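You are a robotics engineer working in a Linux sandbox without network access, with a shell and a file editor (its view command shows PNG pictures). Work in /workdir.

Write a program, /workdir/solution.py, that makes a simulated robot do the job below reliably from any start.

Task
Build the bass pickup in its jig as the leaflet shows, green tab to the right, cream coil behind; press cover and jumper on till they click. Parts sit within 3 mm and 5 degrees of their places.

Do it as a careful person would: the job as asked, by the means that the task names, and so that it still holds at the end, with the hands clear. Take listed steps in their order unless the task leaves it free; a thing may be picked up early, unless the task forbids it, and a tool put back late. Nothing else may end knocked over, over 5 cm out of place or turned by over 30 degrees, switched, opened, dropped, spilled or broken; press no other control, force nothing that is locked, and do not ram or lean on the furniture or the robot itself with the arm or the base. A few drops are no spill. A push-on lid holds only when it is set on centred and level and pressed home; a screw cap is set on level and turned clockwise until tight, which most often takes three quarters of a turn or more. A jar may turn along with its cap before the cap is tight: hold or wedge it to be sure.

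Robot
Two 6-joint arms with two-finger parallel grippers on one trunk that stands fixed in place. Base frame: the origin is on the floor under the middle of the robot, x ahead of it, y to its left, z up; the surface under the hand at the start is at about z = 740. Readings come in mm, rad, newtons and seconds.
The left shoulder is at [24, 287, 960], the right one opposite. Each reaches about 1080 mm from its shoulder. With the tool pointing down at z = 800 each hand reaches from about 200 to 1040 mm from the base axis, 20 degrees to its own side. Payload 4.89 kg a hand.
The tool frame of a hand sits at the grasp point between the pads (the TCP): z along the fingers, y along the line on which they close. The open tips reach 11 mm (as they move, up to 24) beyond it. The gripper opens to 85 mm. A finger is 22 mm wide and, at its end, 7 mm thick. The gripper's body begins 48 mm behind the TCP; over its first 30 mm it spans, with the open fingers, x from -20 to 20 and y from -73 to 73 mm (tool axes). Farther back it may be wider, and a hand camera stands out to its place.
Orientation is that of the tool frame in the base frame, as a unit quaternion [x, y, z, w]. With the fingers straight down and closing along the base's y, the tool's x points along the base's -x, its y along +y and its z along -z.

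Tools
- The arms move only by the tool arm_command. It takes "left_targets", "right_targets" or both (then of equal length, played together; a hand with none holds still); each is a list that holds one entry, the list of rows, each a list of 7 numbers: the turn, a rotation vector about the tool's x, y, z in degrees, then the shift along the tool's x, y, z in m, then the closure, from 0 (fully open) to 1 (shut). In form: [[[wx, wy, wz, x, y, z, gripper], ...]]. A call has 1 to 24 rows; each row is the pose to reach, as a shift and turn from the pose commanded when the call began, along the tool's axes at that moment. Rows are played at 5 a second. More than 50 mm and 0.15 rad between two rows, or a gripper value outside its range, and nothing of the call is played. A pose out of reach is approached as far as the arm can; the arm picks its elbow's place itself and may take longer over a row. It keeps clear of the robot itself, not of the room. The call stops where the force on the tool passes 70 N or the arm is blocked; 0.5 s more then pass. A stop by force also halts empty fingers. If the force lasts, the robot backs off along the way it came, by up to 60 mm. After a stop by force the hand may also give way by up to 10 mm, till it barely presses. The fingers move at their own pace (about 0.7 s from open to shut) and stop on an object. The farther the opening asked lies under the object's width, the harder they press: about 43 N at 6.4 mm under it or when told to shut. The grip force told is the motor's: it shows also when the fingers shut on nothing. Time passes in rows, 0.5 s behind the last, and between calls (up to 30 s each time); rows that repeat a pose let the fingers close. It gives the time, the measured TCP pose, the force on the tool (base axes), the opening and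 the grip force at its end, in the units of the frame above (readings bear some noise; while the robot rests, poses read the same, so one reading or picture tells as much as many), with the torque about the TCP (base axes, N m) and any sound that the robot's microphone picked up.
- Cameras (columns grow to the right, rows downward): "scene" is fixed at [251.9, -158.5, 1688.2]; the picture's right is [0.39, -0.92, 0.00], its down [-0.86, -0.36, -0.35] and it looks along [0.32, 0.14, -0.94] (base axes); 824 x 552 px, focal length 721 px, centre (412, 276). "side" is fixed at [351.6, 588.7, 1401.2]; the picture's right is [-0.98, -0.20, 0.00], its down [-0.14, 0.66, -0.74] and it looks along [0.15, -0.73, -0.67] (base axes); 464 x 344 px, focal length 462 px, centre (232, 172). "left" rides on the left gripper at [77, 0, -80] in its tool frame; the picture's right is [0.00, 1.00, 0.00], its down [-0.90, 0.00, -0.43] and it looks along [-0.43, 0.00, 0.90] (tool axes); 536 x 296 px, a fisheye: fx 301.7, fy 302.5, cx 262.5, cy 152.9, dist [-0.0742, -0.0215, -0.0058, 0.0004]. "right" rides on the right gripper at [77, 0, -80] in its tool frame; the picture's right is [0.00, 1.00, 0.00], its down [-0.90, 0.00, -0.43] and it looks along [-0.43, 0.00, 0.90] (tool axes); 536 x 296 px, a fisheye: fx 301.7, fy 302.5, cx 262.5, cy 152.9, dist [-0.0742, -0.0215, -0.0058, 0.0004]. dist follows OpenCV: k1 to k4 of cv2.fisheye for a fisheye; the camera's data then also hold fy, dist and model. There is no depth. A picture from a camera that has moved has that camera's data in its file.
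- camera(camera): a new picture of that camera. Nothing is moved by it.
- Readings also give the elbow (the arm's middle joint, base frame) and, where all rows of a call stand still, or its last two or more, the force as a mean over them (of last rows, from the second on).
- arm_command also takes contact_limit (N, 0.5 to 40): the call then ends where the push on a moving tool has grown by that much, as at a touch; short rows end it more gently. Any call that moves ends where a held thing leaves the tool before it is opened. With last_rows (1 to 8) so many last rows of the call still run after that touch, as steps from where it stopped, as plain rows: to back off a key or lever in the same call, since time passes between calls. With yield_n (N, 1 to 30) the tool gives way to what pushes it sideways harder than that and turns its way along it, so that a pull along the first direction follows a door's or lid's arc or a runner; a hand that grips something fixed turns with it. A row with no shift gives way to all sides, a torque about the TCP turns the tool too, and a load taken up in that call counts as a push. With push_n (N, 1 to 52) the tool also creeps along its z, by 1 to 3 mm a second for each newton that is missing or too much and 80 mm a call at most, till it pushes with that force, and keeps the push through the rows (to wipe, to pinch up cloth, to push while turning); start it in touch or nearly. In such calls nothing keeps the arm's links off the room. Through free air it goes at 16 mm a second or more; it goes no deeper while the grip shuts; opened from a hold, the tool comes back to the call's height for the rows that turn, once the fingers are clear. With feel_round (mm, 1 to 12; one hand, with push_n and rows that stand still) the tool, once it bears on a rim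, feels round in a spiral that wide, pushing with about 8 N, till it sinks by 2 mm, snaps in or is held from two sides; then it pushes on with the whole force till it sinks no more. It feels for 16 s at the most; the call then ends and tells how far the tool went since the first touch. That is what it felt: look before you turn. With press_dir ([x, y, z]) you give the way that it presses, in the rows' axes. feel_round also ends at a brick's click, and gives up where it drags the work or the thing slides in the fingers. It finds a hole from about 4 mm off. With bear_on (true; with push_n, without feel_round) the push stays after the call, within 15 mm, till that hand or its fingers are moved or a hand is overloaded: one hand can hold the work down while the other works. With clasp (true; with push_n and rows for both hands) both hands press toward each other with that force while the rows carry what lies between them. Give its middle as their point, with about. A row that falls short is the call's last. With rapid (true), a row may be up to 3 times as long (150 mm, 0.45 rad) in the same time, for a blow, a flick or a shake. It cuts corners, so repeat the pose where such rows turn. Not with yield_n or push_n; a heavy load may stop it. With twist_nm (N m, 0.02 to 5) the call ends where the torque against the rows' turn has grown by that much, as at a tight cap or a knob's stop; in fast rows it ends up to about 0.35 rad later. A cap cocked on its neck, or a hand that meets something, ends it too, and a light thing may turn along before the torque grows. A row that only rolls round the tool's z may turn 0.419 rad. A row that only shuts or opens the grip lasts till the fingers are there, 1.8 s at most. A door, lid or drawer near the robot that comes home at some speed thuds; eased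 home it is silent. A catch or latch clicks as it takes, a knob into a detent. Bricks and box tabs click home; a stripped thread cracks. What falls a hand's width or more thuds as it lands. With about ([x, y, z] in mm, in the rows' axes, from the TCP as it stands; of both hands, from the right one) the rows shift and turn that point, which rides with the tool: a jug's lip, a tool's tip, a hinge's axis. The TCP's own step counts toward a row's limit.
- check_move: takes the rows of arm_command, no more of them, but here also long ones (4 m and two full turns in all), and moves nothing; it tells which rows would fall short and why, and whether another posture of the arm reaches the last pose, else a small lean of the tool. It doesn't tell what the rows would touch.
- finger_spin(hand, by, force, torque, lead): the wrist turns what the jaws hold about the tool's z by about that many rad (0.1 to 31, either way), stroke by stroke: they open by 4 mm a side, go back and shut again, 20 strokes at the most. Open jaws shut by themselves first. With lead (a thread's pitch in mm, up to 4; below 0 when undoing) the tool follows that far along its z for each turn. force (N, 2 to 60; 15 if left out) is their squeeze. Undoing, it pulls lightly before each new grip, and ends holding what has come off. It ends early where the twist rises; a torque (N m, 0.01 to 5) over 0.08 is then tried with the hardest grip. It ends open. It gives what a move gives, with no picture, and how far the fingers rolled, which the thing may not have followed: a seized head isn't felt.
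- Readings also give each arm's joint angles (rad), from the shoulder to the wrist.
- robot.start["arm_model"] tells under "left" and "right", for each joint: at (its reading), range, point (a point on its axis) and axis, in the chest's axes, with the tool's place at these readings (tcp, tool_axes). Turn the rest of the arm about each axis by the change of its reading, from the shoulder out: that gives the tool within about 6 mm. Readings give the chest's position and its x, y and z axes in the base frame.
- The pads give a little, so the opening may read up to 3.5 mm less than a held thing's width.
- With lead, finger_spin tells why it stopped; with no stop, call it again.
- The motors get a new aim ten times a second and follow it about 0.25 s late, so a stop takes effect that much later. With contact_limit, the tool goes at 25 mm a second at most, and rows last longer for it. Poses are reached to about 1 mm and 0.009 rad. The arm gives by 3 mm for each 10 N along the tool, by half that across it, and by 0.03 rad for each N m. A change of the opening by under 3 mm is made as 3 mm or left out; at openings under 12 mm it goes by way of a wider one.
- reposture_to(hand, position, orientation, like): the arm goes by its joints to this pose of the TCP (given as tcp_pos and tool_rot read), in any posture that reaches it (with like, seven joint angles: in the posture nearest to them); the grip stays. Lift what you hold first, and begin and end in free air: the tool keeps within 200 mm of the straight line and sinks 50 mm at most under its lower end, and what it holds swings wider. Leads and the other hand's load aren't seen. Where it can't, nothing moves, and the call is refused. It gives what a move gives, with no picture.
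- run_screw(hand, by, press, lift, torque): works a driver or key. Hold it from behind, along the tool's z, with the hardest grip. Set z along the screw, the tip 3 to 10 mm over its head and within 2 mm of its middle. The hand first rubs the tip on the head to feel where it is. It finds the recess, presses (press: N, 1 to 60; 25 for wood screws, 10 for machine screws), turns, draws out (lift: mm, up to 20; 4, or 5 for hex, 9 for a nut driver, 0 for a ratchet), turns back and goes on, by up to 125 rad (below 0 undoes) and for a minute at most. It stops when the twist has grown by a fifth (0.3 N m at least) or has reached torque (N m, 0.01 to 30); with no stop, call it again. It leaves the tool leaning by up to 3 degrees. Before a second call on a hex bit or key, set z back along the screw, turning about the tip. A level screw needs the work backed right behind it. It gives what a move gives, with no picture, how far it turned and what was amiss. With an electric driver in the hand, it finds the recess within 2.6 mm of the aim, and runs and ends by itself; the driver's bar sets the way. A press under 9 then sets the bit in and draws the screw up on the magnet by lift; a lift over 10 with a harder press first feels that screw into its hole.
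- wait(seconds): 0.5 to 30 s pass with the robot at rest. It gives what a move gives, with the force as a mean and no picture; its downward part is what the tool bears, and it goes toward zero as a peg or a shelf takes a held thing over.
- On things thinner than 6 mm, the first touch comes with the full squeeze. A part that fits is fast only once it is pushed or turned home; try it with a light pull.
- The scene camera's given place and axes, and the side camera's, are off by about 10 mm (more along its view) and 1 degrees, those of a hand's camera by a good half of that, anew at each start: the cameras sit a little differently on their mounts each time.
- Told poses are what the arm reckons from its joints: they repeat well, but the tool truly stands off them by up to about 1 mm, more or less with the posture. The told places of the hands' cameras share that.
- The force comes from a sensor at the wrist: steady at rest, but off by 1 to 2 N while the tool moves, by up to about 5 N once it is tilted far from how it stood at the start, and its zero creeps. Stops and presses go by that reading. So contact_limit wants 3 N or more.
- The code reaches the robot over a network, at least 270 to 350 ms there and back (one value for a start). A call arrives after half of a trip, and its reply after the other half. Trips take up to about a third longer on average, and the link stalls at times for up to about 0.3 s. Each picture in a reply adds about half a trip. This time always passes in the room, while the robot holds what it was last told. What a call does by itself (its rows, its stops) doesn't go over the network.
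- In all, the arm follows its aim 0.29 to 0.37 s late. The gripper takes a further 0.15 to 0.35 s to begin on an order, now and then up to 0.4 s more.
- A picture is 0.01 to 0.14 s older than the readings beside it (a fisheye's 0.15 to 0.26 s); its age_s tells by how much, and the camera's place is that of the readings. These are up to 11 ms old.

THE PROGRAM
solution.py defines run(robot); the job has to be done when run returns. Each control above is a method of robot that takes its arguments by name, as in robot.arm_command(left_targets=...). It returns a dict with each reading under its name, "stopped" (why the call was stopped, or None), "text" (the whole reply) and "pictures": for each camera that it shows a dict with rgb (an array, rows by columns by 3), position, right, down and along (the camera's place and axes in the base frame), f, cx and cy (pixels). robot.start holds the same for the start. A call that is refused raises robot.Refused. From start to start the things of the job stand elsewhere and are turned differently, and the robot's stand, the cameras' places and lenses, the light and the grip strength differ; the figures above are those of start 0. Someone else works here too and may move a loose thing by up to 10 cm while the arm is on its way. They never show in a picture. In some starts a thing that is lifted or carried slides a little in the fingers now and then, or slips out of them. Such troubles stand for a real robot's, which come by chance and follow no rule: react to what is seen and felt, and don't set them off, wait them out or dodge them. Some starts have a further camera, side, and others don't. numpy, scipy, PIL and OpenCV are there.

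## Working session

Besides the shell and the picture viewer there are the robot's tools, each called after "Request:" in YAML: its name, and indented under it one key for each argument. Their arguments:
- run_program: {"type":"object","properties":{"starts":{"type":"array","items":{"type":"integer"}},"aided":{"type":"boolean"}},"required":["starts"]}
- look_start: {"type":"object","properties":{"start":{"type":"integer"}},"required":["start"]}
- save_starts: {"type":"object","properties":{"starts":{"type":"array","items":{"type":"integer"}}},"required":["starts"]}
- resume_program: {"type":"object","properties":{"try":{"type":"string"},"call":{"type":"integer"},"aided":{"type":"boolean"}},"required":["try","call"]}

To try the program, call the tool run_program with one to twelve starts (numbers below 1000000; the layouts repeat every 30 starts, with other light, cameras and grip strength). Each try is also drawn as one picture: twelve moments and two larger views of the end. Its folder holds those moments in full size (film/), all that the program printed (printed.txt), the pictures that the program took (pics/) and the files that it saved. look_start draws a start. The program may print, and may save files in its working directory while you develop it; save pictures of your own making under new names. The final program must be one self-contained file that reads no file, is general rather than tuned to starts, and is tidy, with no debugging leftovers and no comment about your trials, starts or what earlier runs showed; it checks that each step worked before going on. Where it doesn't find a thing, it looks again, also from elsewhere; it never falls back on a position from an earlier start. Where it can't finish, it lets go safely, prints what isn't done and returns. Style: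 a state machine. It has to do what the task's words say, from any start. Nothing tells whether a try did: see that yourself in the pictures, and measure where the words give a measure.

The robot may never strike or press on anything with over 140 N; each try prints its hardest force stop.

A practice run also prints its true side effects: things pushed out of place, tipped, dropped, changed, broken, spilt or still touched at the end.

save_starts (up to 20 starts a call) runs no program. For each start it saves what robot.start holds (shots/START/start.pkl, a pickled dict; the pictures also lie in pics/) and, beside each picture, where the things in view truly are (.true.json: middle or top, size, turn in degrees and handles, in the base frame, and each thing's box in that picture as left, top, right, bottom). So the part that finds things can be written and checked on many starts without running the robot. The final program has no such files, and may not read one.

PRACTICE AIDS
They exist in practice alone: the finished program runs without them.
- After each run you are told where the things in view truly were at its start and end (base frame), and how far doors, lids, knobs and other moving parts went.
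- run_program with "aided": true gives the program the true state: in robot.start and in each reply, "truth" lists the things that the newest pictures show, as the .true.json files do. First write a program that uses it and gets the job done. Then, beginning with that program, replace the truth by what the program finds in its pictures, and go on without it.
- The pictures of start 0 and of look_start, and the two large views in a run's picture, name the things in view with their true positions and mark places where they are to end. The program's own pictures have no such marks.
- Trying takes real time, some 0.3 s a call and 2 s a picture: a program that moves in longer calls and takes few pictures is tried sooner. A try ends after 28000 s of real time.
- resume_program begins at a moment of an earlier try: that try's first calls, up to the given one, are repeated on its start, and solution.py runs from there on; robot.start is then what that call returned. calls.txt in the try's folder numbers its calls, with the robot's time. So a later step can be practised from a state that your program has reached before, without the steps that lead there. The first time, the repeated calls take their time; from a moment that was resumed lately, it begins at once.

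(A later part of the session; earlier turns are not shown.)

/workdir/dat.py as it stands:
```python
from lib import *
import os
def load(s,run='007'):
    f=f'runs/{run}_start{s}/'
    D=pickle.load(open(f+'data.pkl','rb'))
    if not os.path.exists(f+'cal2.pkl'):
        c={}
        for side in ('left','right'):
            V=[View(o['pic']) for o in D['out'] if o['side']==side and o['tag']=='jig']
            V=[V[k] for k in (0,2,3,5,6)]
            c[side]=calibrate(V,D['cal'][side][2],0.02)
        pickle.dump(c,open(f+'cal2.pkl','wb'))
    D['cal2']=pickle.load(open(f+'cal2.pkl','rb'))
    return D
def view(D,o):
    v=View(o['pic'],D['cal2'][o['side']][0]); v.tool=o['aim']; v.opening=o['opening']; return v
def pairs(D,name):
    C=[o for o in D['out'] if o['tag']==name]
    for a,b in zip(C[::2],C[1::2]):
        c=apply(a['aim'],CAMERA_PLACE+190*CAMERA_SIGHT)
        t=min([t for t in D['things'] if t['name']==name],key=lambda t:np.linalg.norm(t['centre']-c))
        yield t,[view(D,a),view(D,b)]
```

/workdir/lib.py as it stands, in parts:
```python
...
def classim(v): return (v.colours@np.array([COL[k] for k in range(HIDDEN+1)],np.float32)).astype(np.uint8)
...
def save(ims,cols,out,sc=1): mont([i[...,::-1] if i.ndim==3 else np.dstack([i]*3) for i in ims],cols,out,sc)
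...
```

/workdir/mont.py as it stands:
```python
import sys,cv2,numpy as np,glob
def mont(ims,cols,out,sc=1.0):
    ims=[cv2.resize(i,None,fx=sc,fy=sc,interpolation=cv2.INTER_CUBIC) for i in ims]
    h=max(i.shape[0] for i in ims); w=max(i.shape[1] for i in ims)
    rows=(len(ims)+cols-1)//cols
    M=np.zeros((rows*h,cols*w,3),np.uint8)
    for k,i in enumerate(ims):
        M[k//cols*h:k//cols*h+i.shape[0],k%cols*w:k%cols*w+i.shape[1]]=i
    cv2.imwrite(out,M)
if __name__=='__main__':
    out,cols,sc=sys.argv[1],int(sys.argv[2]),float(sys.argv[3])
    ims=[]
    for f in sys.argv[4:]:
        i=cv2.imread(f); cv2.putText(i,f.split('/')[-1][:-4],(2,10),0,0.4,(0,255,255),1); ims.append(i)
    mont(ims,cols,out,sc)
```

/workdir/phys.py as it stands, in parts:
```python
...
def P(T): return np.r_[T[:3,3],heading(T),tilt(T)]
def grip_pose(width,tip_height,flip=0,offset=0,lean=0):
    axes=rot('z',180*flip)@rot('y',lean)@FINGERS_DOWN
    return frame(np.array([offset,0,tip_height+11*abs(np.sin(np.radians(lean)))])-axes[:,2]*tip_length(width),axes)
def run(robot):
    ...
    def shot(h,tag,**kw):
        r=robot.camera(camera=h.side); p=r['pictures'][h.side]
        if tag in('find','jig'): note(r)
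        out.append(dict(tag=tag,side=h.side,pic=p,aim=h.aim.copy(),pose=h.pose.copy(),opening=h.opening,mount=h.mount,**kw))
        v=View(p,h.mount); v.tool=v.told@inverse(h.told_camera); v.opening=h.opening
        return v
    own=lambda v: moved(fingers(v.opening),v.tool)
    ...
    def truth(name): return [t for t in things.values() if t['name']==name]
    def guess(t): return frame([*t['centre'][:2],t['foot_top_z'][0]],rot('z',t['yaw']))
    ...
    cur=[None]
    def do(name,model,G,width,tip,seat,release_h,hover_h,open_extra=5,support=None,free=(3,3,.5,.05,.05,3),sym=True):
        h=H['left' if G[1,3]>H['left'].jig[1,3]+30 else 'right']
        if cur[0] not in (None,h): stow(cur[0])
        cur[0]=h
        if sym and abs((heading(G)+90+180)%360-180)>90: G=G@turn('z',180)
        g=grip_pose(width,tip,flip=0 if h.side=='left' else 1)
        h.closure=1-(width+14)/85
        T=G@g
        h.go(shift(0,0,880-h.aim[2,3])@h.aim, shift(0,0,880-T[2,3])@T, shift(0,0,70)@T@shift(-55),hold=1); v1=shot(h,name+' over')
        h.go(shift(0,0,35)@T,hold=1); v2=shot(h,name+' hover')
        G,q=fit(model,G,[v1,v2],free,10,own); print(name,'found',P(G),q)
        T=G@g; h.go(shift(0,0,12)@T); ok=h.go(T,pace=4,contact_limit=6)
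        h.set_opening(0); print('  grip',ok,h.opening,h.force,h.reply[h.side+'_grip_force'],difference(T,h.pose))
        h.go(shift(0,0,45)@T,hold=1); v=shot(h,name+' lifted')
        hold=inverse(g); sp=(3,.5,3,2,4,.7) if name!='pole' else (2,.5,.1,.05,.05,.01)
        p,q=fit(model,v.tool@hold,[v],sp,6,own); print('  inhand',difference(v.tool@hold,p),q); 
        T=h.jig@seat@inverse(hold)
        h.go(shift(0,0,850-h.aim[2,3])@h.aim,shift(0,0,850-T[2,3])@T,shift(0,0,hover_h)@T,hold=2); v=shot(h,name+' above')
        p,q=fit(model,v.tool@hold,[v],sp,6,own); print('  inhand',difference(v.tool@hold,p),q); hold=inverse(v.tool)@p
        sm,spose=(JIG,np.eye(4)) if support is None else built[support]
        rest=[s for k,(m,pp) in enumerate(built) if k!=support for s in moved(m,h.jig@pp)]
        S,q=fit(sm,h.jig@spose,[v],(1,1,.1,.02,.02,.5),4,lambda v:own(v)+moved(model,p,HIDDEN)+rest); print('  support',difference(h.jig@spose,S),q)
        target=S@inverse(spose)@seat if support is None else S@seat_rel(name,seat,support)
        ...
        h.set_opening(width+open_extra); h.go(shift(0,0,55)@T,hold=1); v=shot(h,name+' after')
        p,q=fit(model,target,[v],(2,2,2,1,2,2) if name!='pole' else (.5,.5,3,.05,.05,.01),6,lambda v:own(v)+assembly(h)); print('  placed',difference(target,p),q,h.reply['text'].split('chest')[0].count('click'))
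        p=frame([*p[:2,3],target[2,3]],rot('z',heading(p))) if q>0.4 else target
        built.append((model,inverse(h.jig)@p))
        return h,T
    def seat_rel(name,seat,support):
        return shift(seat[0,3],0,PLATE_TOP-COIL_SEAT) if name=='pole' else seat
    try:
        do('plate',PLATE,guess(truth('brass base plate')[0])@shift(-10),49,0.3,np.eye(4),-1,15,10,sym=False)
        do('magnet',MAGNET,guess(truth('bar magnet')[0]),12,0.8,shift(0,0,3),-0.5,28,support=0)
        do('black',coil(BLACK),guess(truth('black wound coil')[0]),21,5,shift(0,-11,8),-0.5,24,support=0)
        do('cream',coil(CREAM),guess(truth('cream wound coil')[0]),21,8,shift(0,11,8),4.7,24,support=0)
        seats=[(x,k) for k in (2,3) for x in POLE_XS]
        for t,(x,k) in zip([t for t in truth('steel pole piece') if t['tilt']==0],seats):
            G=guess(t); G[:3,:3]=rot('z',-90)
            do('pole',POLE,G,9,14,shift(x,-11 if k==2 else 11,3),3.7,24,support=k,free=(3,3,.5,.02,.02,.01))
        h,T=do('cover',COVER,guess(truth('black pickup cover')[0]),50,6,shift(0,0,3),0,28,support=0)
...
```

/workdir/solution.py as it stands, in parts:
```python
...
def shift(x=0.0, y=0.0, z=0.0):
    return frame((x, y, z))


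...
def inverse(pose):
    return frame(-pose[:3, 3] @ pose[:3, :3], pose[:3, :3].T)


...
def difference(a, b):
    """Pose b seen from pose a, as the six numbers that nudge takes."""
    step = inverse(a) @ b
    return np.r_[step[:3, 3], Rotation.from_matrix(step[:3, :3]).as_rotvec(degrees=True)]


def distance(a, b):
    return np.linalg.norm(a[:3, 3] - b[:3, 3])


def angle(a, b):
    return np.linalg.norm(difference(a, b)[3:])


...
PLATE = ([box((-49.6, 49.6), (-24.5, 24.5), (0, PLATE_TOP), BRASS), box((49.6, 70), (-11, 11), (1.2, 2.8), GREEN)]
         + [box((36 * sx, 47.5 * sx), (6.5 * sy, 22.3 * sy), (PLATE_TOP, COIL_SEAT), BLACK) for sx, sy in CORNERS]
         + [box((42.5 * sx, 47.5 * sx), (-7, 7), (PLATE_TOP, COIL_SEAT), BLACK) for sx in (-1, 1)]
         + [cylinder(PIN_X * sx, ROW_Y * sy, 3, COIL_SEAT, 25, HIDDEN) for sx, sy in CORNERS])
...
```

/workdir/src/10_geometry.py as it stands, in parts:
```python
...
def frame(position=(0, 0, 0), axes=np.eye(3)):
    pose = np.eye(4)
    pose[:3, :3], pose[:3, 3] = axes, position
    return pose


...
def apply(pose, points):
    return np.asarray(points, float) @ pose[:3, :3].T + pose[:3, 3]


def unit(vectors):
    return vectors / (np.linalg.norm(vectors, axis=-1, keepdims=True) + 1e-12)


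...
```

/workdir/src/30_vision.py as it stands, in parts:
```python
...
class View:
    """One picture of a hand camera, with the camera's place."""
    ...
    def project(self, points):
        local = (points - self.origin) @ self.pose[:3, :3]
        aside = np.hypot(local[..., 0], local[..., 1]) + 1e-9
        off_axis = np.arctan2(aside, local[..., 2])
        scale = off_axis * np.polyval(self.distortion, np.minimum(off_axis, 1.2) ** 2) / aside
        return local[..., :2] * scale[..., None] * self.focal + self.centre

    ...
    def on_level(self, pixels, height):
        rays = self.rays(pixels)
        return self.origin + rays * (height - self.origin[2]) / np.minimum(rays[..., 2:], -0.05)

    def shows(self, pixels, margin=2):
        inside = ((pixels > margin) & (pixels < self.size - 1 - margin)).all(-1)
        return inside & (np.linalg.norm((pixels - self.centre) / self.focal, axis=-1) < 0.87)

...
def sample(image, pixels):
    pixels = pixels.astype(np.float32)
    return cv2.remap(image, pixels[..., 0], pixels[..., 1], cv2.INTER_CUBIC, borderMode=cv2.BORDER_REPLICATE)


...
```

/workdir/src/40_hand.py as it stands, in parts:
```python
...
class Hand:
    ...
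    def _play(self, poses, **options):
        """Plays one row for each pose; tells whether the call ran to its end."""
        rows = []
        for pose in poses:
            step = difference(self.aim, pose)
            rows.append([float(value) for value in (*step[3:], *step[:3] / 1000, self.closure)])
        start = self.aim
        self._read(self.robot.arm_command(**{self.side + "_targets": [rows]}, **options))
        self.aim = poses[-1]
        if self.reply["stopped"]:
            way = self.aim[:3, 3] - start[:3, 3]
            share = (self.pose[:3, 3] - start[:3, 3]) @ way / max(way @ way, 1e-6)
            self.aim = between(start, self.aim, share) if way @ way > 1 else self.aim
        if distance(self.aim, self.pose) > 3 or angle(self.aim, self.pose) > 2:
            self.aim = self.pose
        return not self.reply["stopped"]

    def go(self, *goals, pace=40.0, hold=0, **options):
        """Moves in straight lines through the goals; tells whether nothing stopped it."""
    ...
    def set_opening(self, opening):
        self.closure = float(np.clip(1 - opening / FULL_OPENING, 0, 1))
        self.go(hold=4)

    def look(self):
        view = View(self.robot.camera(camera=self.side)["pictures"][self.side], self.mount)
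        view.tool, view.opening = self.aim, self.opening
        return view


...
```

View /workdir/start0/pics/000_side.png

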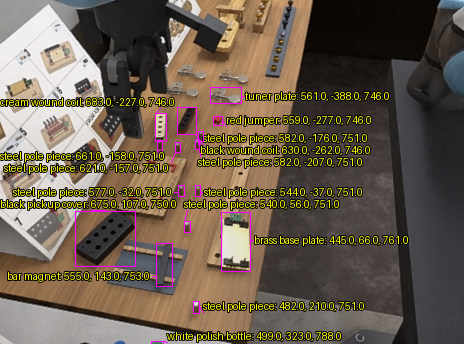

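```bash
cd /workdir && python - <<'EOF'
import re
s=open('src/40_hand.py').read()
s=s.replace('''        if distance(self.aim, self.pose) > 3 or angle(self.aim, self.pose) > 2:
            self.aim = self.pose
''','''        slack = 0.9 + 0.3 * np.linalg.norm(self.force)
        if distance(self.aim, self.pose) > slack or angle(self.aim, self.pose) > slack:
            self.aim = self.pose
''')
s=s.replace('''        view.tool, view.opening = self.aim, self.opening
''','''        view.tool, view.opening = view.told @ inverse(self.told_camera), self.opening
        self.aim = view.tool
''')
open('src/40_hand.py','w').write(s)
s=open('phys.py').read()
s=s.replace("v.opening=h.opening\n        return v","v.opening=h.opening; h.aim=v.tool\n        return v")
s=s.replace("free=(3,3,.5,.05,.05,3),sym=True):","free=(3,3,.5,.05,.05,3),sym=True,offset=0,flip=None):")
s=s.replace("g=grip_pose(width,tip,flip=0 if h.side=='left' else 1)\n        h.closure","g=grip_pose(width,tip,flip=(0 if h.side=='left' else 1) if flip is None else flip,offset=offset)\n        h.closure")
s=s.replace("""        h.go(shift(0,0,45)@T,hold=1); v=shot(h,name+' lifted')
""","""        h.go(shift(0,0,45)@T,hold=1); v=shot(h,name+' lifted'); print('  weight',robot.wait(seconds=1)[h.side+'_ft_force'],f0)
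""")
s=s.replace("        T=G@g; h.go(shift(0,0,12)@T); ok","        f0=robot.wait(seconds=1)[h.side+'_ft_force']\n        T=G@g; h.go(shift(0,0,12)@T); ok")
s=s.replace("""do('plate',PLATE,guess(truth('brass base plate')[0])@shift(-10),49,0.3,np.eye(4),-1,15,10,sym=False)""",
"""h=H['left']; r=robot.check_move(left_targets=[[[0,0,0,-0.9,0,0,0],[0,0,170,0,0,0,0],[0,0,0,0.1,0,0.1,0]]]); print(r)
        print(robot.check_move(left_targets=[[[0,0,0,0.01,0,0,0]]]))
        for k in range(4):
            a=h.aim; h.go(shift(0.3)@h.aim); b=h.pose; v=shot(h,'x'); print('step',difference(a,b),difference(a,v.tool))
        do('plate',PLATE,guess(truth('brass base plate')[0])@shift(-10),25,9,np.eye(4),-0.5,15,10,sym=False,offset=41.5,flip=0)
        T=h.jig@grip_pose(10,0); h.set_opening(10); h.go(shift(0,0,40)@T,shift(0,0,8)@T); h.go(shift(0,0,-3)@T,pace=1,contact_limit=4); print('plate top',h.pose[2,3]-T[2,3],h.force); h.go(shift(0,0,40)@T)""")
open('phys.py','w').write(s)
EOF
cat src/*.py phys.py > solution.py; python -c "import solution"
```

```text
(no output)
```

Request:
run_program:
  starts: [16]
  aided: true

```text
start 16: the program ran to its end; ended at 541 s after 326 calls; force stops 0; side effects: none; picture: runs/009_start16/film.png
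truly, at the start (base frame, mm): brass base plate middle [557.0, 188.0, 763.0], turned -90.0 degrees; bar magnet middle [491.0, 196.0, 753.0], turned -90.0 degrees; cream wound coil middle [641.0, -132.0, 746.0], turned 114.0 degrees; black wound coil middle [576.0, -184.0, 746.0], turned -99.0 degrees; steel pole piece middle [378.0, 26.0, 751.0], turned -70.0 degrees; steel pole piece middle [505.0, -136.0, 751.0], turned -5.0 degrees; steel pole piece middle [649.0, 84.0, 751.0], turned -142.0 degrees; steel pole piece middle [540.0, -81.0, 751.0], turned -171.0 degrees; steel pole piece middle [450.0, -205.0, 751.0], turned -6.0 degrees; steel pole piece middle [392.0, 201.0, 751.0], turned -163.0 degrees; steel pole piece middle [494.0, 124.0, 751.0], turned -5.0 degrees; steel pole piece middle [509.0, -262.0, 751.0], turned -52.0 degrees; black pickup cover middle [644.0, 181.0, 750.0], turned 88.0 degrees; red jumper middle [626.0, -245.0, 746.0], turned 21.0 degrees; pickup leaflet middle [796.0, 10.0, 873.0], turned -90.0 degrees; white polish bottle middle [449.0, 373.0, 788.0], turned -90.0 degrees
truly, at the end (base frame, mm): brass base plate middle [585.0, 0.0, 766.0], turned -90.0 degrees; bar magnet middle [586.0, 11.0, 762.0], turned -90.0 degrees; cream wound coil middle [597.0, 10.0, 771.0], turned 90.0 degrees; black wound coil middle [575.0, 10.0, 771.0], turned -90.0 degrees; steel pole piece middle [574.0, 38.0, 768.0], turned -59.0 degrees; steel pole piece middle [575.0, 19.0, 768.0], turned 4.0 degrees; steel pole piece middle [575.0, -15.0, 780.0], turned 179.0 degrees; steel pole piece middle [505.0, -215.0, 745.0], turned 69.0 degrees; steel pole piece middle [596.0, 38.0, 768.0], turned 4.0 degrees; steel pole piece middle [597.0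, 20.0, 768.0], turned -148.0 degrees; steel pole piece middle [596.0, 6.0, 781.0], turned -9.0 degrees; steel pole piece middle [597.0, -19.0, 768.0], turned -65.0 degrees; black pickup cover middle [586.0, 8.0, 779.0], turned 90.0 degrees; red jumper middle [626.0, -245.0, 746.0], turned 21.0 degrees; brass bush middle [411.0, -520.0, 757.0], turned -90.0 degrees; brass bush middle [411.0, -470.0, 757.0], turned -90.0 degrees
 740.01 -90.     0.  ] 0.9614481602573275
  grip True 9.8 [ 0.   0.2 -0.1] 30.9 [-0.28  0.55  0.11 -0.    0.16  0.4 ]
  weight [0.2, -0.3, -0.3] [0.3, 0.4, -0.1]
  inhand [-0.29 -0.05 -0.    0.   -0.    0.  ] 0.9861684474613319
  inhand [-0.23  0.07 -0.   -0.   -0.    0.  ] 0.8862790579382527
  support [ 1.17 -0.05 -0.    0.    0.    0.2 ] 0.596221638312908
  down False left 18.44668393205461 [0.  0.6 0.2]
  placed [0. 0. 0. 0. 0. 0.] 0.0 0
pole found [494.99 123.82 740.   -90.     0.  ] 0.9708009383769924
  grip True 9.4 [-0.1  0.4  0.1] 30.8 [-0.22  0.11 -0.4  -0.   -0.16  0.  ]
  weight [0.1, -0.4, -0.4] [-1.0, 0.3, -0.6]
  inhand [-0.01  0.01 -0.   -0.   -0.    0.  ] 0.9760438450736804
  inhand [-0.06 -0.02 -0.    0.   -0.    0.  ] 0.8821013657219717
  support [ 1.08 -0.31  0.03  0.    0.    0.53] 0.6181306482057749
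  down False left 18.705003770106032 [0.  0.7 0.8]
  placed [0. 0. 0. 0. 0. 0.] 0.0 0
pole found [ 509.57 -261.2   740.01  -90.      0.  ] 0.9920209164738165
  grip True 9.4 [-0.6  0.6  1.5] 30.8 [-0.6   0.67  0.31 -0.24  0.08  0.32]
  weight [-0.3, 0.1, 0.5] [-1.1, 0.0, 0.5]
  inhand [-0.02 -0.35 -0.    0.    0.    0.  ] 0.9852792856509072
  inhand [-0.06 -0.38 -0.    0.   -0.    0.  ] 0.5694633246390906
  support [-0.1   0.07  0.03 -0.   -0.    0.01] 0.6154984828897678
  down False left 6.334764804242013 [0.3 0.2 0.5]
  placed [0. 0. 0. 0. 0. 0.] 0.0 0
cover found [645.05 180.55 740.4  -92.6    0.02] 0.8947049934538519
  grip True 49.9 [0.1 0.4 0.5] 31.1 [-0.43  0.58  0.24  0.18  0.01  0.32]
  weight [-0.5, -0.1, -0.6] [-0.2, 0.2, -0.2]
  inhand [-0.22  0.04  0.76  0.3  -0.81 -0.06] 0.7590530455315508
  inhand [-0.14  0.12  0.64  0.58 -0.49  0.06] 0.7817796008934957
  support [ 0.81  0.04  0.    0.    0.   -0.34] 0.4567154572959692
  down False left 12.978175529969008 [-0.3  0.1  1.3]
  placed [ 0.01 -0.03  4.4   1.22  3.05  1.03] 0.3708301918710154 0
touch 11.4843955581116
10 10.784395558111555 [-1.2 -0.2 10. ] None ["left joints allow a turn about the tool's z of: [1.92, -4.189]"]
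20 10.284395558111555 [-1.2 -0.6 19.7] None ["left joints allow a turn about the tool's z of: [1.92, -4.189]"]
30 9.884395558111578 [-1.8  1.3 31. ] None ["left joints allow a turn about the tool's z of: [1.92, -4.189]"]
40 9.58439555811151 [-4.7  3.  40. ] None ["left joints allow a turn about the tool's z of: [1.92, -4.189]"]
50 9.384395558111578 [-7.4  4.7 50.7] None ["left joints allow a turn about the tool's z of: [1.92, -4.189]"]
touch 11.08439555811151
```

```bash
cd /workdir && head -70 runs/009_start16/printed.txt | cut -c1-900
```

```text
left [ 1.77  3.85  1.53 -0.54 -0.32 -0.35] [585.69   9.78 754.92 -90.17   0.01] 0.8072788096403061
right [ 4.34  1.28 -1.87 -0.36  0.23 -0.43] [585.6   10.45 754.01 -90.03   0.02] 0.7903413049590834
{'stopped': None, 'text': 'left hand would fall short: row 1, 2, 3 (row 1: joint 3 at its end (1 is at the shoulder); short by 354.0 mm and 0.0 rad; another posture of the arm reaches the last pose)', 'left hand would fall short': 'row 1, 2, 3 (row 1: joint 3 at its end (1 is at the shoulder); short by 354.0 mm and 0.0 rad; another posture of the arm reaches the last pose)', 'truth': [{'name': 'brass base plate', 'centre': [557.0, 188.0, 763.0], 'size': [120.0, 50.0, 25.0], 'yaw': -90.0, 'tilt': 0, 'foot_top_z': [751.0, 776.0]}, {'name': 'bar magnet', 'centre': [491.0, 196.0, 753.0], 'size': [84.0, 12.0, 5.0], 'yaw': -90.0, 'tilt': 0, 'foot_top_z': [751.0, 756.0]}, {'name': 'cream wound coil', 'centre': [641.0, -132.0, 746.0], 'size': [92.0, 21.0, 12.0], 'yaw': 114.0, 'tilt': 0, 'foot_top_z': [740.0, 752.0]}, {'name': 'black wound coil', 'centre': [576.0, -184.0, 746.0], 'size': [92.0, 2
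{'stopped': None, 'text': 'every row is in reach', 'every row is in reach': '', 'truth': [{'name': 'brass base plate', 'centre': [557.0, 188.0, 763.0], 'size': [120.0, 50.0, 25.0], 'yaw': -90.0, 'tilt': 0, 'foot_top_z': [751.0, 776.0]}, {'name': 'bar magnet', 'centre': [491.0, 196.0, 753.0], 'size': [84.0, 12.0, 5.0], 'yaw': -90.0, 'tilt': 0, 'foot_top_z': [751.0, 756.0]}, {'name': 'cream wound coil', 'centre': [641.0, -132.0, 746.0], 'size': [92.0, 21.0, 12.0], 'yaw': 114.0, 'tilt': 0, 'foot_top_z': [740.0, 752.0]}, {'name': 'black wound coil', 'centre': [576.0, -184.0, 746.0], 'size': [92.0, 21.0, 12.0], 'yaw': -99.0, 'tilt': 0, 'foot_top_z': [740.0, 752.0]}, {'name': 'steel pole piece', 'centre': [378.0, 26.0, 751.0], 'size': [9.0, 9.0, 22.0], 'yaw': -70.0, 'tilt': 0, 'foot_top_z': [740.0, 762.0]}, {'name': 'steel pole piece', 'centre': [505.0, -136.0, 751.0], 'size': [9.0, 9.0, 22.0]
step [-0.5   0.6   0.1  -0.23  0.23  0.  ] [-0.48  0.36  0.02 -0.2   0.2  -0.03]
step [-0.03  0.24  0.08 -0.02  0.03  0.03] [0. 0. 0. 0. 0. 0.]
step [-1.42 -0.17 -0.12 -0.02  0.03  0.03] [-1.39 -0.33  0.01  0.01  0.01  0.01]
step [ 0.06  0.26 -0.12 -0.03  0.02  0.01] [-0.01  0.   -0.01  0.   -0.01 -0.  ]
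plate found [557.83 197.98 752.27 -90.01   0.02] 0.7970168715971342
  grip True 25.4 [-0.5 -0.3  0.9] 30.8 [ 0.21 -0.62  0.44  0.16  0.02  0.07]
  weight [-0.2, 0.4, -0.9] [-0.7, -0.5, 0.1]
  inhand [ 0.12  0.43  0.18  1.9  -0.49 -0.42] 0.7076812267526703
  inhand [ 0.15  0.48  0.46  1.26 -0.23 -0.51] 0.6620930034684268
  support [-0.12 -0.05 -0.   -0.   -0.    0.05] 0.7751272160123721
  down False left 1.5404440459655007 [-0.6 -0.2  0.3]
  placed [ 0.25  0.19  0.66 -0.    0.13  0.27] 0.6149701182308197 0
plate top 3.051061777806922 [0.2 0.2 0.3]
magnet found [491.82 195.65 751.42 -89.95   0.01] 0.49831255865366736
  grip True 11.7 [-0.5  0.5 -0.1] 30.8 [-0.05  0.38 -0.18  0.   -0.32 -0.11]
  weight [-0.6, 0.6, -0.5] [-0.3, 0.0, -0.4]
  inhand [ 1.    0.02 -2.03  0.28 -1.91 -0.27] 0.7622847988702398
  inhand [ 0.92  0.01 -2.13  0.36 -2.18 -0.26] 0.591273323632531
  support [-0.03 -0.14  0.02 -0.   -0.   -0.19] 0.5712969575951191
  down False left 1.018765591514466 [ 0.3 -0.3  0.5]
  placed [-0.03  0.15 -3.07  0.02  0.6  -0.07] 0.8470417176123429 0
black found [ 576.38 -183.22  740.31  -98.64    0.02] 0.8380354242699511
  grip True 21.1 [ 0.2 -0.3  0.9] 31.2 [ 0.32  0.94 -0.59 -0.17 -0.13 -0.04]
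  weight [-0.5, 0.0, 0.3] [0.7, 0.6, 0.5]
  inhand [-0.72 -0.35 -0.78  0.77  0.4  -0.08] 0.6622630550164952
  inhand [ 0.25 -0.4   0.57  0.54 -0.22 -0.03] 0.7505675073662097
  support [ 0.14 -0.4   0.03 -0.   -0.    0.12] 0.7566233689340347
  down False left 5.9474367153859475 [-0.5 -0.3  0.9]
  placed [-1.3   0.46  2.58 -0.24  3.79 -0.39] 0.8703080674135322 0
cream found [ 641.68 -132.14  740.47  -66.4     0.01] 0.906592917998012
  grip True 21.1 [ 0.1 -0.4  1.2] 30.9 [-0.37  1.23 -0.03  0.03 -0.16  0.09]
  weight [-0.1, 0.4, -0.1] [0.0, -0.1, 0.5]
  inhand [-0.01 -0.48  0.63  0.19 -0.19 -0.15] 0.7698218101173563
  inhand [ 0.33 -0.65  1.04 -0.24 -0.6  -0.18] 0.8575176663745663
  support [-0.29 -0.07  0.04 -0.   -0.    0.16] 0.8717765018146643
  down False left 8.458534190356204 [-0.8 -0.3  1.6]
  placed [ 0.76 -0.17  5.11 -0.01  1.72 -0.63] 0.9036316418333943 0
pole found [377.85  26.33 740.   -90.     0.  ] 0.9947976539272552
  grip True 9.8 [-0.7  0.   0.6] 31.2 [-0.87  0.65  0.    0.16 -0.    0.08]
  weight [0.3, 0.5, 0.2] [0.3, 0.6, 0.6]
  inhand [ 0.07 -0.36 -0.    0.    0.    0.  ] 0.9741082809839232
  inhand [ 0.05 -0.33 -0.    0.    0.    0.  ] 0.9875247048636246
  support [ 0.76  0.37  0.07  0.   -0.    0.21] 0.611963865356903
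  down False left 10.344268371509884 [-0.1 -0.5  0.1]
  placed [0. 0. 0. 0. 0. 0.] 0.0 0
pole found [ 505.51 -136.24  739.99  -90.      0.  ] 0.9800268387279952
  grip True 9.4 [-0.4  0.   0.3] 30.2 [-0.04 -0.59  0.69 -0.08 -0.08  0.49]
  weight [-0.2, 0.5, -0.1] [-0.3, 0.4, 0.5]
  inhand [-1.28 -0.28  0.    0.   -0.   -0.  ] 0.9920273987019932
  inhand [-1.38 -0.26  0.    0.   -0.   -0.  ] 0.9892353470121709
  support [ 0.88  0.69  0.06  0.   -0.   -0.25] 0.6554621711697408
  down False left 7.050081027276974 [-0.7  0.8  0.8]
  placed [0. 0. 0. 0. 0. 0.] 0.0 0
pole found [649.5   83.13 740.01 -90.     0.  ] 0.9873258940394273
  grip True 9.4 [-0.5  0.  -0.2] 30.7 [-0.13  0.   -0.29 -0.16 -0.16 -0.  ]
  weight [-0.1, -0.3, -0.5] [-0.4, 0.1, -0.2]
  inhand [-0.31 -0.08 -0.    0.   -0.    0.  ] 0.8996705044442741
  inhand [-0.13  0.09 -0.   -0.   -0.    0.  ] 0.9878683117845763
  support [ 0.04  0.27  0.01 -0.   -0.    0.33] 0.3069529514295879
  down False left 18.94401164904582 [-0.7  0.   1.1]
  placed [0. 0. 0. 0. 0. 0.] 0.0 0
pole found [540.17 -80.57 740.01 -90.     0.  ] 0.9880230962596998
  grip True 9.8 [0.  0.1 0.3] 30.5 [ 0.03 -0.43 -0.49  0.24  0.24  0.16]
  weight [-0.1, 0.1, 0.6] [-0.1, -0.4, 0.6]
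  inhand [-0.13 -0.3  -0.    0.   -0.    0.  ] 0.9827342360864828
  inhand [-0.57 -0.29  0.    0.   -0.    0.  ] 0.9694385560164529
```

```bash
cd /workdir && cat > t5.py <<'EOF'
from lib import *
D=pickle.load(open('runs/009_start16/data.pkl','rb'))
X=[o for o in D['out'] if o['tag']=='x']
g=[cv2.cvtColor(o['pic']['rgb'],cv2.COLOR_RGB2GRAY).astype(np.float32) for o in X]
V=[View(o['pic']) for o in X]
for k in range(1,4):
    w=np.eye(2,3,dtype=np.float32)
    cc,w=cv2.findTransformECC(g[k-1][120:290,100:430],g[k][120:290,100:430],w,cv2.MOTION_TRANSLATION,(3,200,1e-7))
    p=V[k-1].on_level(np.array([265,205.]),740)
    print(w[:,2],V[k].project(p)-V[k-1].project(p),difference(V[k-1].told,V[k].told),X[k]['pic'].get('age_s'))
# aim vs told for all shots
tc=None
S=pickle.load(open('shots/16/start.pkl','rb'))
for side in ('left','right'):
    T0=frame(S[side+'_tcp_pos'],Rotation.from_quat(S[side+'_tool_rot']).as_matrix()); tc=inverse(T0)@View(S['pictures'][side]).told
    print(side,tc)
    for tag in ('over','hover','lifted','above','down','after'):
        E=np.array([difference(o['aim'],View(o['pic']).told@inverse(tc)) for o in D['out'] if o['side']==side and o['tag'].endswith(tag)])
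        E2=np.array([difference(o['pose'],View(o['pic']).told@inverse(tc)) for o in D['out'] if o['side']==side and o['tag'].endswith(tag)])
        print(tag,E.mean(0),E.std(0),'| pose',E2.mean(0),E2.std(0))
EOF
python t5.py
```

```text
[-0.  0.] [0. 0.] [0. 0. 0. 0. 0. 0.] 0.258
[ 0.07 -0.51] [ 0.28 -0.74] [-0.3   1.26  0.6   0.01 -0.01  0.01] 0.242
[-0.01 -0.03] [-0.   -0.03] [ 0.    0.    0.   -0.01  0.   -0.  ] 0.236
left [[ -0.    -0.9   -0.43  77.14]
 [  1.    -0.    -0.     0.19]
 [ -0.    -0.43   0.9  -80.65]
 [  0.     0.     0.     1.  ]]
over [-0.02 -0.14  0.08 -0.02  0.11 -0.05] [0.4  0.42 0.45 0.12 0.1  0.11] | pose [ 0.02 -0.17  0.09 -0.06  0.07 -0.06] [0.22 0.21 0.2  0.05 0.09 0.04]
hover [ 0.    0.1  -0.03 -0.06  0.11  0.01] [0.32 0.32 0.36 0.05 0.13 0.11] | pose [-0.05 -0.06  0.05 -0.07  0.12 -0.05] [0.22 0.21 0.23 0.04 0.07 0.05]
lifted [-0.14 -0.06  0.4  -0.02 -0.04  0.04] [0.37 0.34 0.42 0.13 0.13 0.18] | pose [-0.04 -0.33  0.31 -0.05  0.06 -0.07] [0.11 0.15 0.19 0.04 0.04 0.03]
above [ 0.01 -0.27  0.1   0.1   0.06  0.06] [0.11 0.26 0.36 0.18 0.04 0.16] | pose [ 0.04 -0.32  0.12 -0.05  0.1  -0.07] [0.15 0.11 0.16 0.02 0.05 0.03]
down [-0.17  0.06  0.07 -0.04  0.07 -0.08] [0.56 0.25 0.09 0.17 0.13 0.1 ] | pose [-0.03 -0.22  0.07 -0.05  0.11 -0.07] [0.12 0.12 0.09 0.04 0.04 0.03]
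after [ 0.02 -0.19  0.23 -0.05 -0.04  0.08] [0.24 0.21 0.28 0.17 0.11 0.17] | pose [-0.11 -0.24  0.28 -0.06  0.12 -0.04] [0.14 0.13 0.1  0.03 0.03 0.03]
right [[ -0.    -0.9   -0.43  76.4 ]
 [  1.    -0.    -0.     0.66]
 [  0.    -0.43   0.9  -78.9 ]
 [  0.     0.     0.     1.  ]]
over [ 0.45 -1.01 -0.04  0.02 -0.01 -0.06] [0.26 0.31 0.14 0.06 0.06 0.08] | pose [ 0.51 -1.06  0.02  0.03  0.   -0.04] [0.19 0.24 0.14 0.05 0.06 0.05]
hover [ 0.33 -0.99 -0.07  0.01  0.01 -0.1 ] [0.32 0.32 0.15 0.07 0.07 0.09] | pose [ 0.44 -1.06  0.01  0.02  0.05 -0.05] [0.23 0.22 0.16 0.05 0.03 0.05]
lifted [ 0.4  -0.96  0.08  0.02  0.04  0.09] [0.29 0.63 0.33 0.15 0.12 0.24] | pose [ 0.49 -1.05  0.16  0.05  0.05 -0.03] [0.22 0.2  0.21 0.05 0.05 0.05]
above [ 0.51 -0.99  0.11 -0.02  0.02  0.01] [0.06 0.21 0.3  0.11 0.06 0.09] | pose [ 0.52 -1.06  0.03  0.03  0.04 -0.03] [0.05 0.14 0.21 0.04 0.06 0.04]
down [ 0.44 -0.7   0.02  0.08 -0.12  0.03] [0.45 0.23 0.22 0.16 0.16 0.11] | pose [ 0.58 -1.1   0.    0.03  0.03 -0.07] [0.2  0.17 0.22 0.02 0.05 0.04]
after [ 0.54 -0.89  0.05 -0.03  0.14 -0.12] [0.41 0.57 0.22 0.15 0.29 0.12] | pose [ 0.53 -1.11  0.21  0.01  0.01 -0.07] [0.11 0.16 0.11 0.05 0.04 0.04]
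```

```bash
cd /workdir && cat > t6.py <<'EOF'
from lib import *
D=pickle.load(open('runs/009_start16/data.pkl','rb'))
ims=[]
for tag in sys.argv[1:]:
    o=[o for o in D['out'] if o['tag']==tag][0]
    im=o['pic']['rgb'][:, 130:400]
    ims.append(cv2.resize((255*(im/255.)**0.75).astype(np.uint8),None,fx=1.8,fy=1.8,interpolation=cv2.INTER_CUBIC))
save(ims,3,'v/a.png')
EOF
python t6.py "plate lifted" "plate after" "magnet hover" "magnet lifted" "magnet above" "magnet after"
```

```text
(no output)
```

View /workdir/v/a.png

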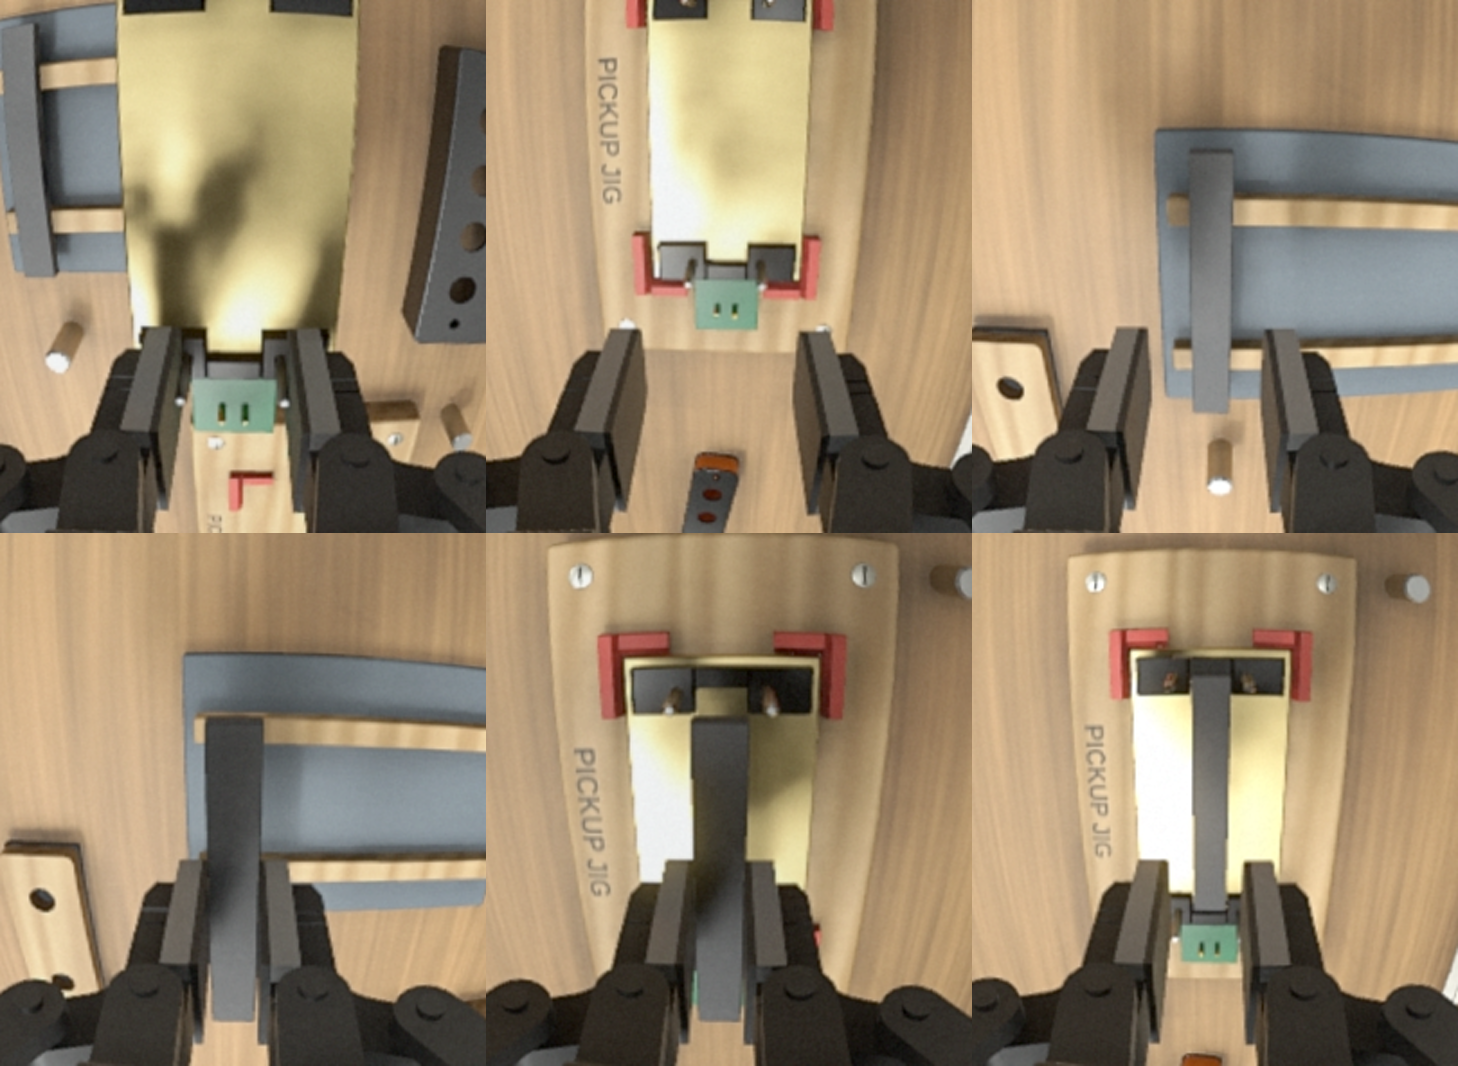

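```bash
cd /workdir && cat > t7.py <<'EOF'
from dat import *
s=int(sys.argv[1]); D=load(s)
print([ (o['tag'],o['side']) for o in D['out']][:30])
S=[o for o in D['out'] if o['tag']=='survey']
ims=[]
for k in map(int,sys.argv[2:]):
    v=view(D,S[k]); print(P(v.tool),v.origin); ims+= [v.rgb.astype(np.uint8),classim(v)]
save(ims,2,'v/a.png',1.35)
EOF
python t7.py 24 0 1 4
```

```text
[('find', 'left'), ('jig', 'left'), ('jig', 'left'), ('jig', 'left'), ('jig', 'left'), ('jig', 'left'), ('jig', 'left'), ('jig', 'left'), ('jig', 'left'), ('survey', 'left'), ('survey', 'left'), ('survey', 'left'), ('survey', 'left'), ('survey', 'left'), ('survey', 'left'), ('brass base plate', 'left'), ('brass base plate', 'left'), ('bar magnet', 'left'), ('bar magnet', 'left'), ('steel pole piece', 'left'), ('steel pole piece', 'left'), ('steel pole piece', 'left'), ('steel pole piece', 'left'), ('steel pole piece', 'left'), ('steel pole piece', 'left'), ('steel pole piece', 'left'), ('steel pole piece', 'left'), ('black pickup cover', 'left'), ('black pickup cover', 'left'), ('red jumper', 'left')]
[481.98  80.59 939.59 180.   160.  ] [ 431.88   88.95 1040.52]
[482.74 240.59 939.58 180.   160.  ] [ 432.28  248.86 1039.92]
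[673.6   79.36 933.21 180.   180.  ] [ 591.95   88.15 1010.94]
```

View /workdir/v/a.png

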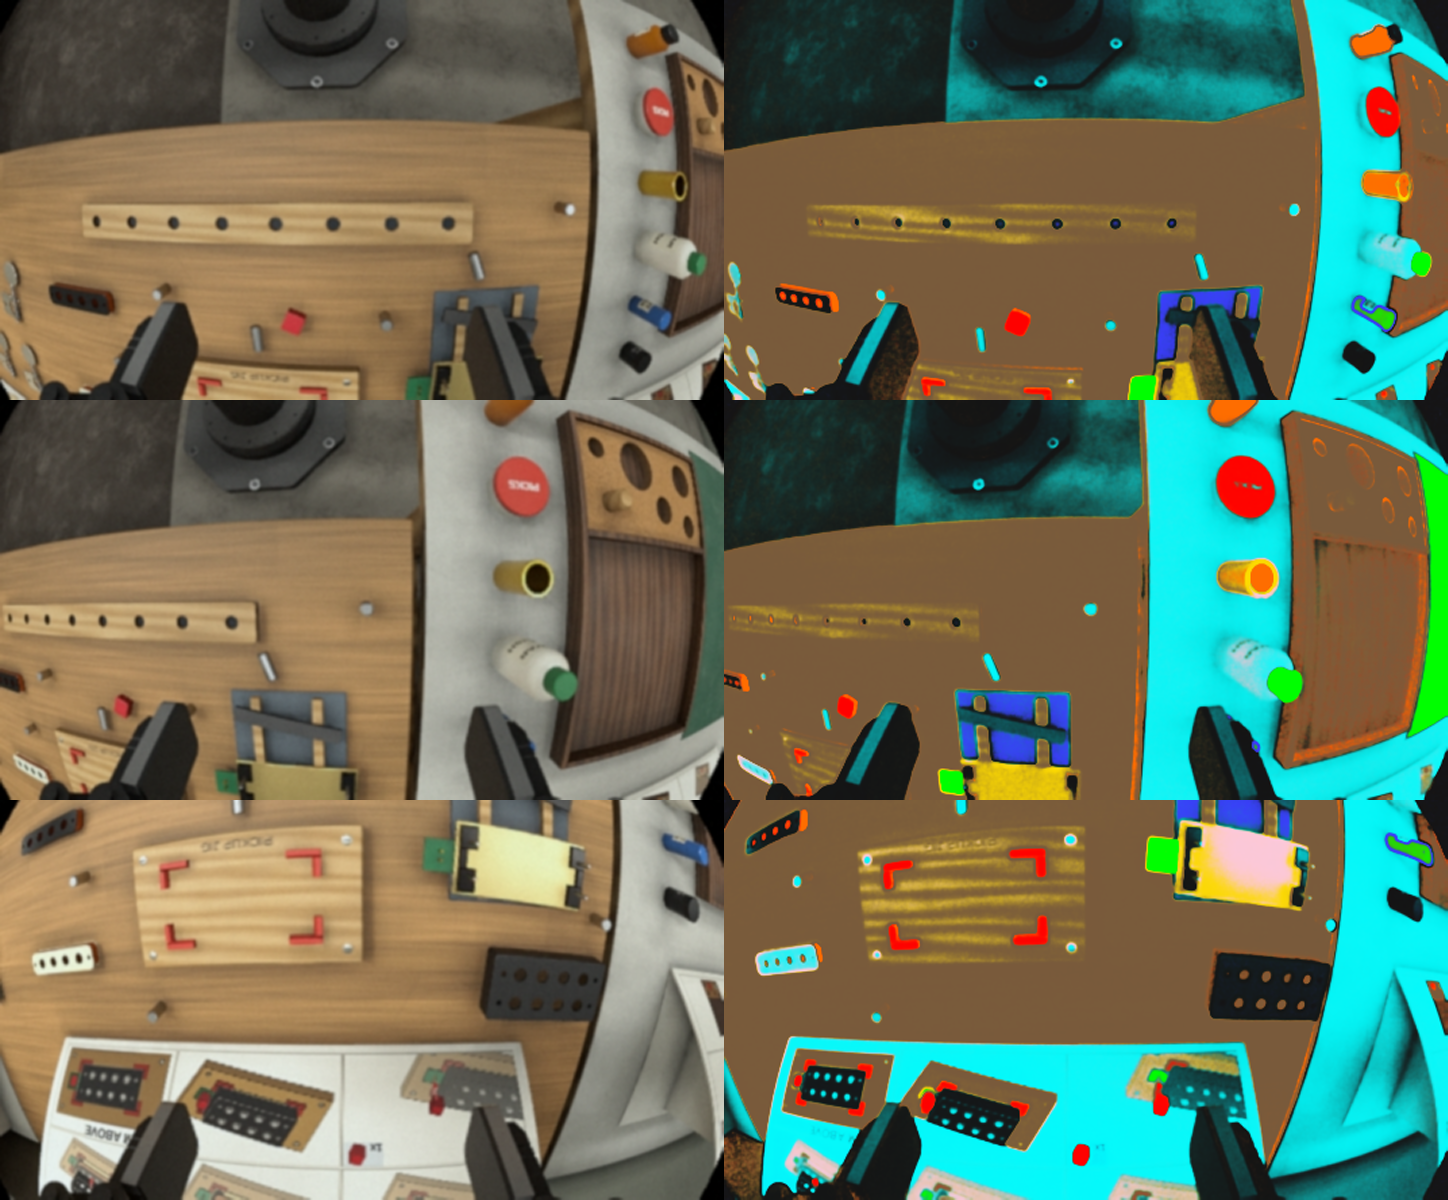

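```bash
cd /workdir && df -h . | tail -1; cat > t8.py <<'EOF'
from dat import *
ims=[]
D=pickle.load(open('runs/005_start12/data.pkl','rb'))
D=D['out'] if isinstance(D,dict) else D
print(type(D[0]), D[0].keys() if isinstance(D[0],dict) else None)
def crop(v,c):
    p=v.project(np.array(c,float)).astype(int); d=np.array(c)-v.origin
    print(np.linalg.norm(d).round(),np.degrees(np.arctan2(np.hypot(*d[:2]),-d[2])).round(),np.degrees(np.arctan2(d[1],d[0])).round(),end=' | ')
    im=cv2.getRectSubPix(v.raw,(70,70),(float(p[0]),float(p[1])))
    return cv2.resize((255*(im/255.)**0.7).astype(np.uint8),None,fx=3,fy=3,interpolation=cv2.INTER_CUBIC)
m=np.load('cal12r3.npy')
for o in D:
    tag=o['tag'] if isinstance(o,dict) else o[0]
    if 'jump' in str(tag):
        pic=o['pic'] if isinstance(o,dict) else o[1]
        v=View(pic,m[-6:] if len(m)>6 else m); v.raw=pic['rgb']; ims.append(crop(v,[490,-232,746]))
for s in (0,1,2,8,11,24):
    E=load(s)
    t=[t for t in E['things'] if t['name']=='red jumper'][0]; print('\n',s,t['yaw'])
    for o in E['out']:
        if o['tag']=='red jumper':
            v=view(E,o); v.raw=o['pic']['rgb']; ims.append(crop(v,t['centre']))
save(ims,7,'v/a.png')
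EOF
python t8.py
```

```text
/dev/vda        252G  2.0G   80G   3% /
<class 'tuple'> None
132.0 51.0 -118.0 | 132.0 26.0 -119.0 | 
 0 -102.0
182.0 16.0 36.0 | 183.0 36.0 -42.0 | 
 1 -89.0
183.0 16.0 39.0 | 183.0 36.0 -41.0 | 
 2 -83.0
188.0 24.0 28.0 | 188.0 34.0 -23.0 | 
 8 92.0
179.0 17.0 49.0 | 180.0 37.0 -35.0 | 
 11 162.0
179.0 15.0 34.0 | 180.0 35.0 -43.0 | 
 24 -23.0
180.0 18.0 32.0 | 180.0 37.0 -45.0 | 
```

View /workdir/v/a.png

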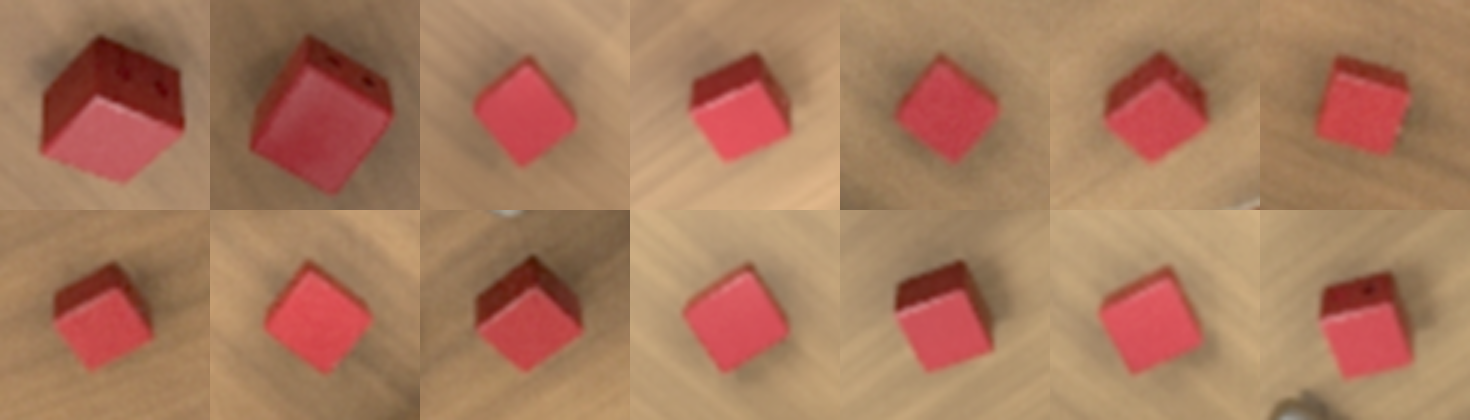

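```bash
cd /workdir && cat > t9.py <<'EOF'
from dat import *
s=int(sys.argv[1]); D=load(s)
J=D['cal2']['left'][1]; print(P(J))
S=[view(D,o) for o in D['out'] if o['tag']=='survey']
u,v=np.meshgrid(np.arange(-400,400,.6),np.arange(220,-300,-.6))
pts=apply(J,np.stack([u,v,0*u-3.2],-1))
best=np.full(u.shape,-1.); im=np.zeros(u.shape+(3,),np.float32)
for w in S:
    px=w.project(pts); d=unit(pts-w.origin); q=-d[...,2]*w.shows(px)*(px[...,1]<215)
    m=q>best; im[m]=sample(w.rgb,px)[m]; best=np.maximum(best,q)
im=np.clip(im,0,255).astype(np.uint8)
for x in range(-400,400,50): im[:,int((x+400)/.6)][::4]=(0,255,255) if x else (255,0,0)
for y in range(-300,220,50): im[min(int((220-y)/.6),im.shape[0]-1)][::4]=(0,255,255) if y else (255,0,0)
save([im],1,'v/a.png')
EOF
python t9.py 11
```

```text
[634.87 -40.4  753.52 -89.98   0.02]
```

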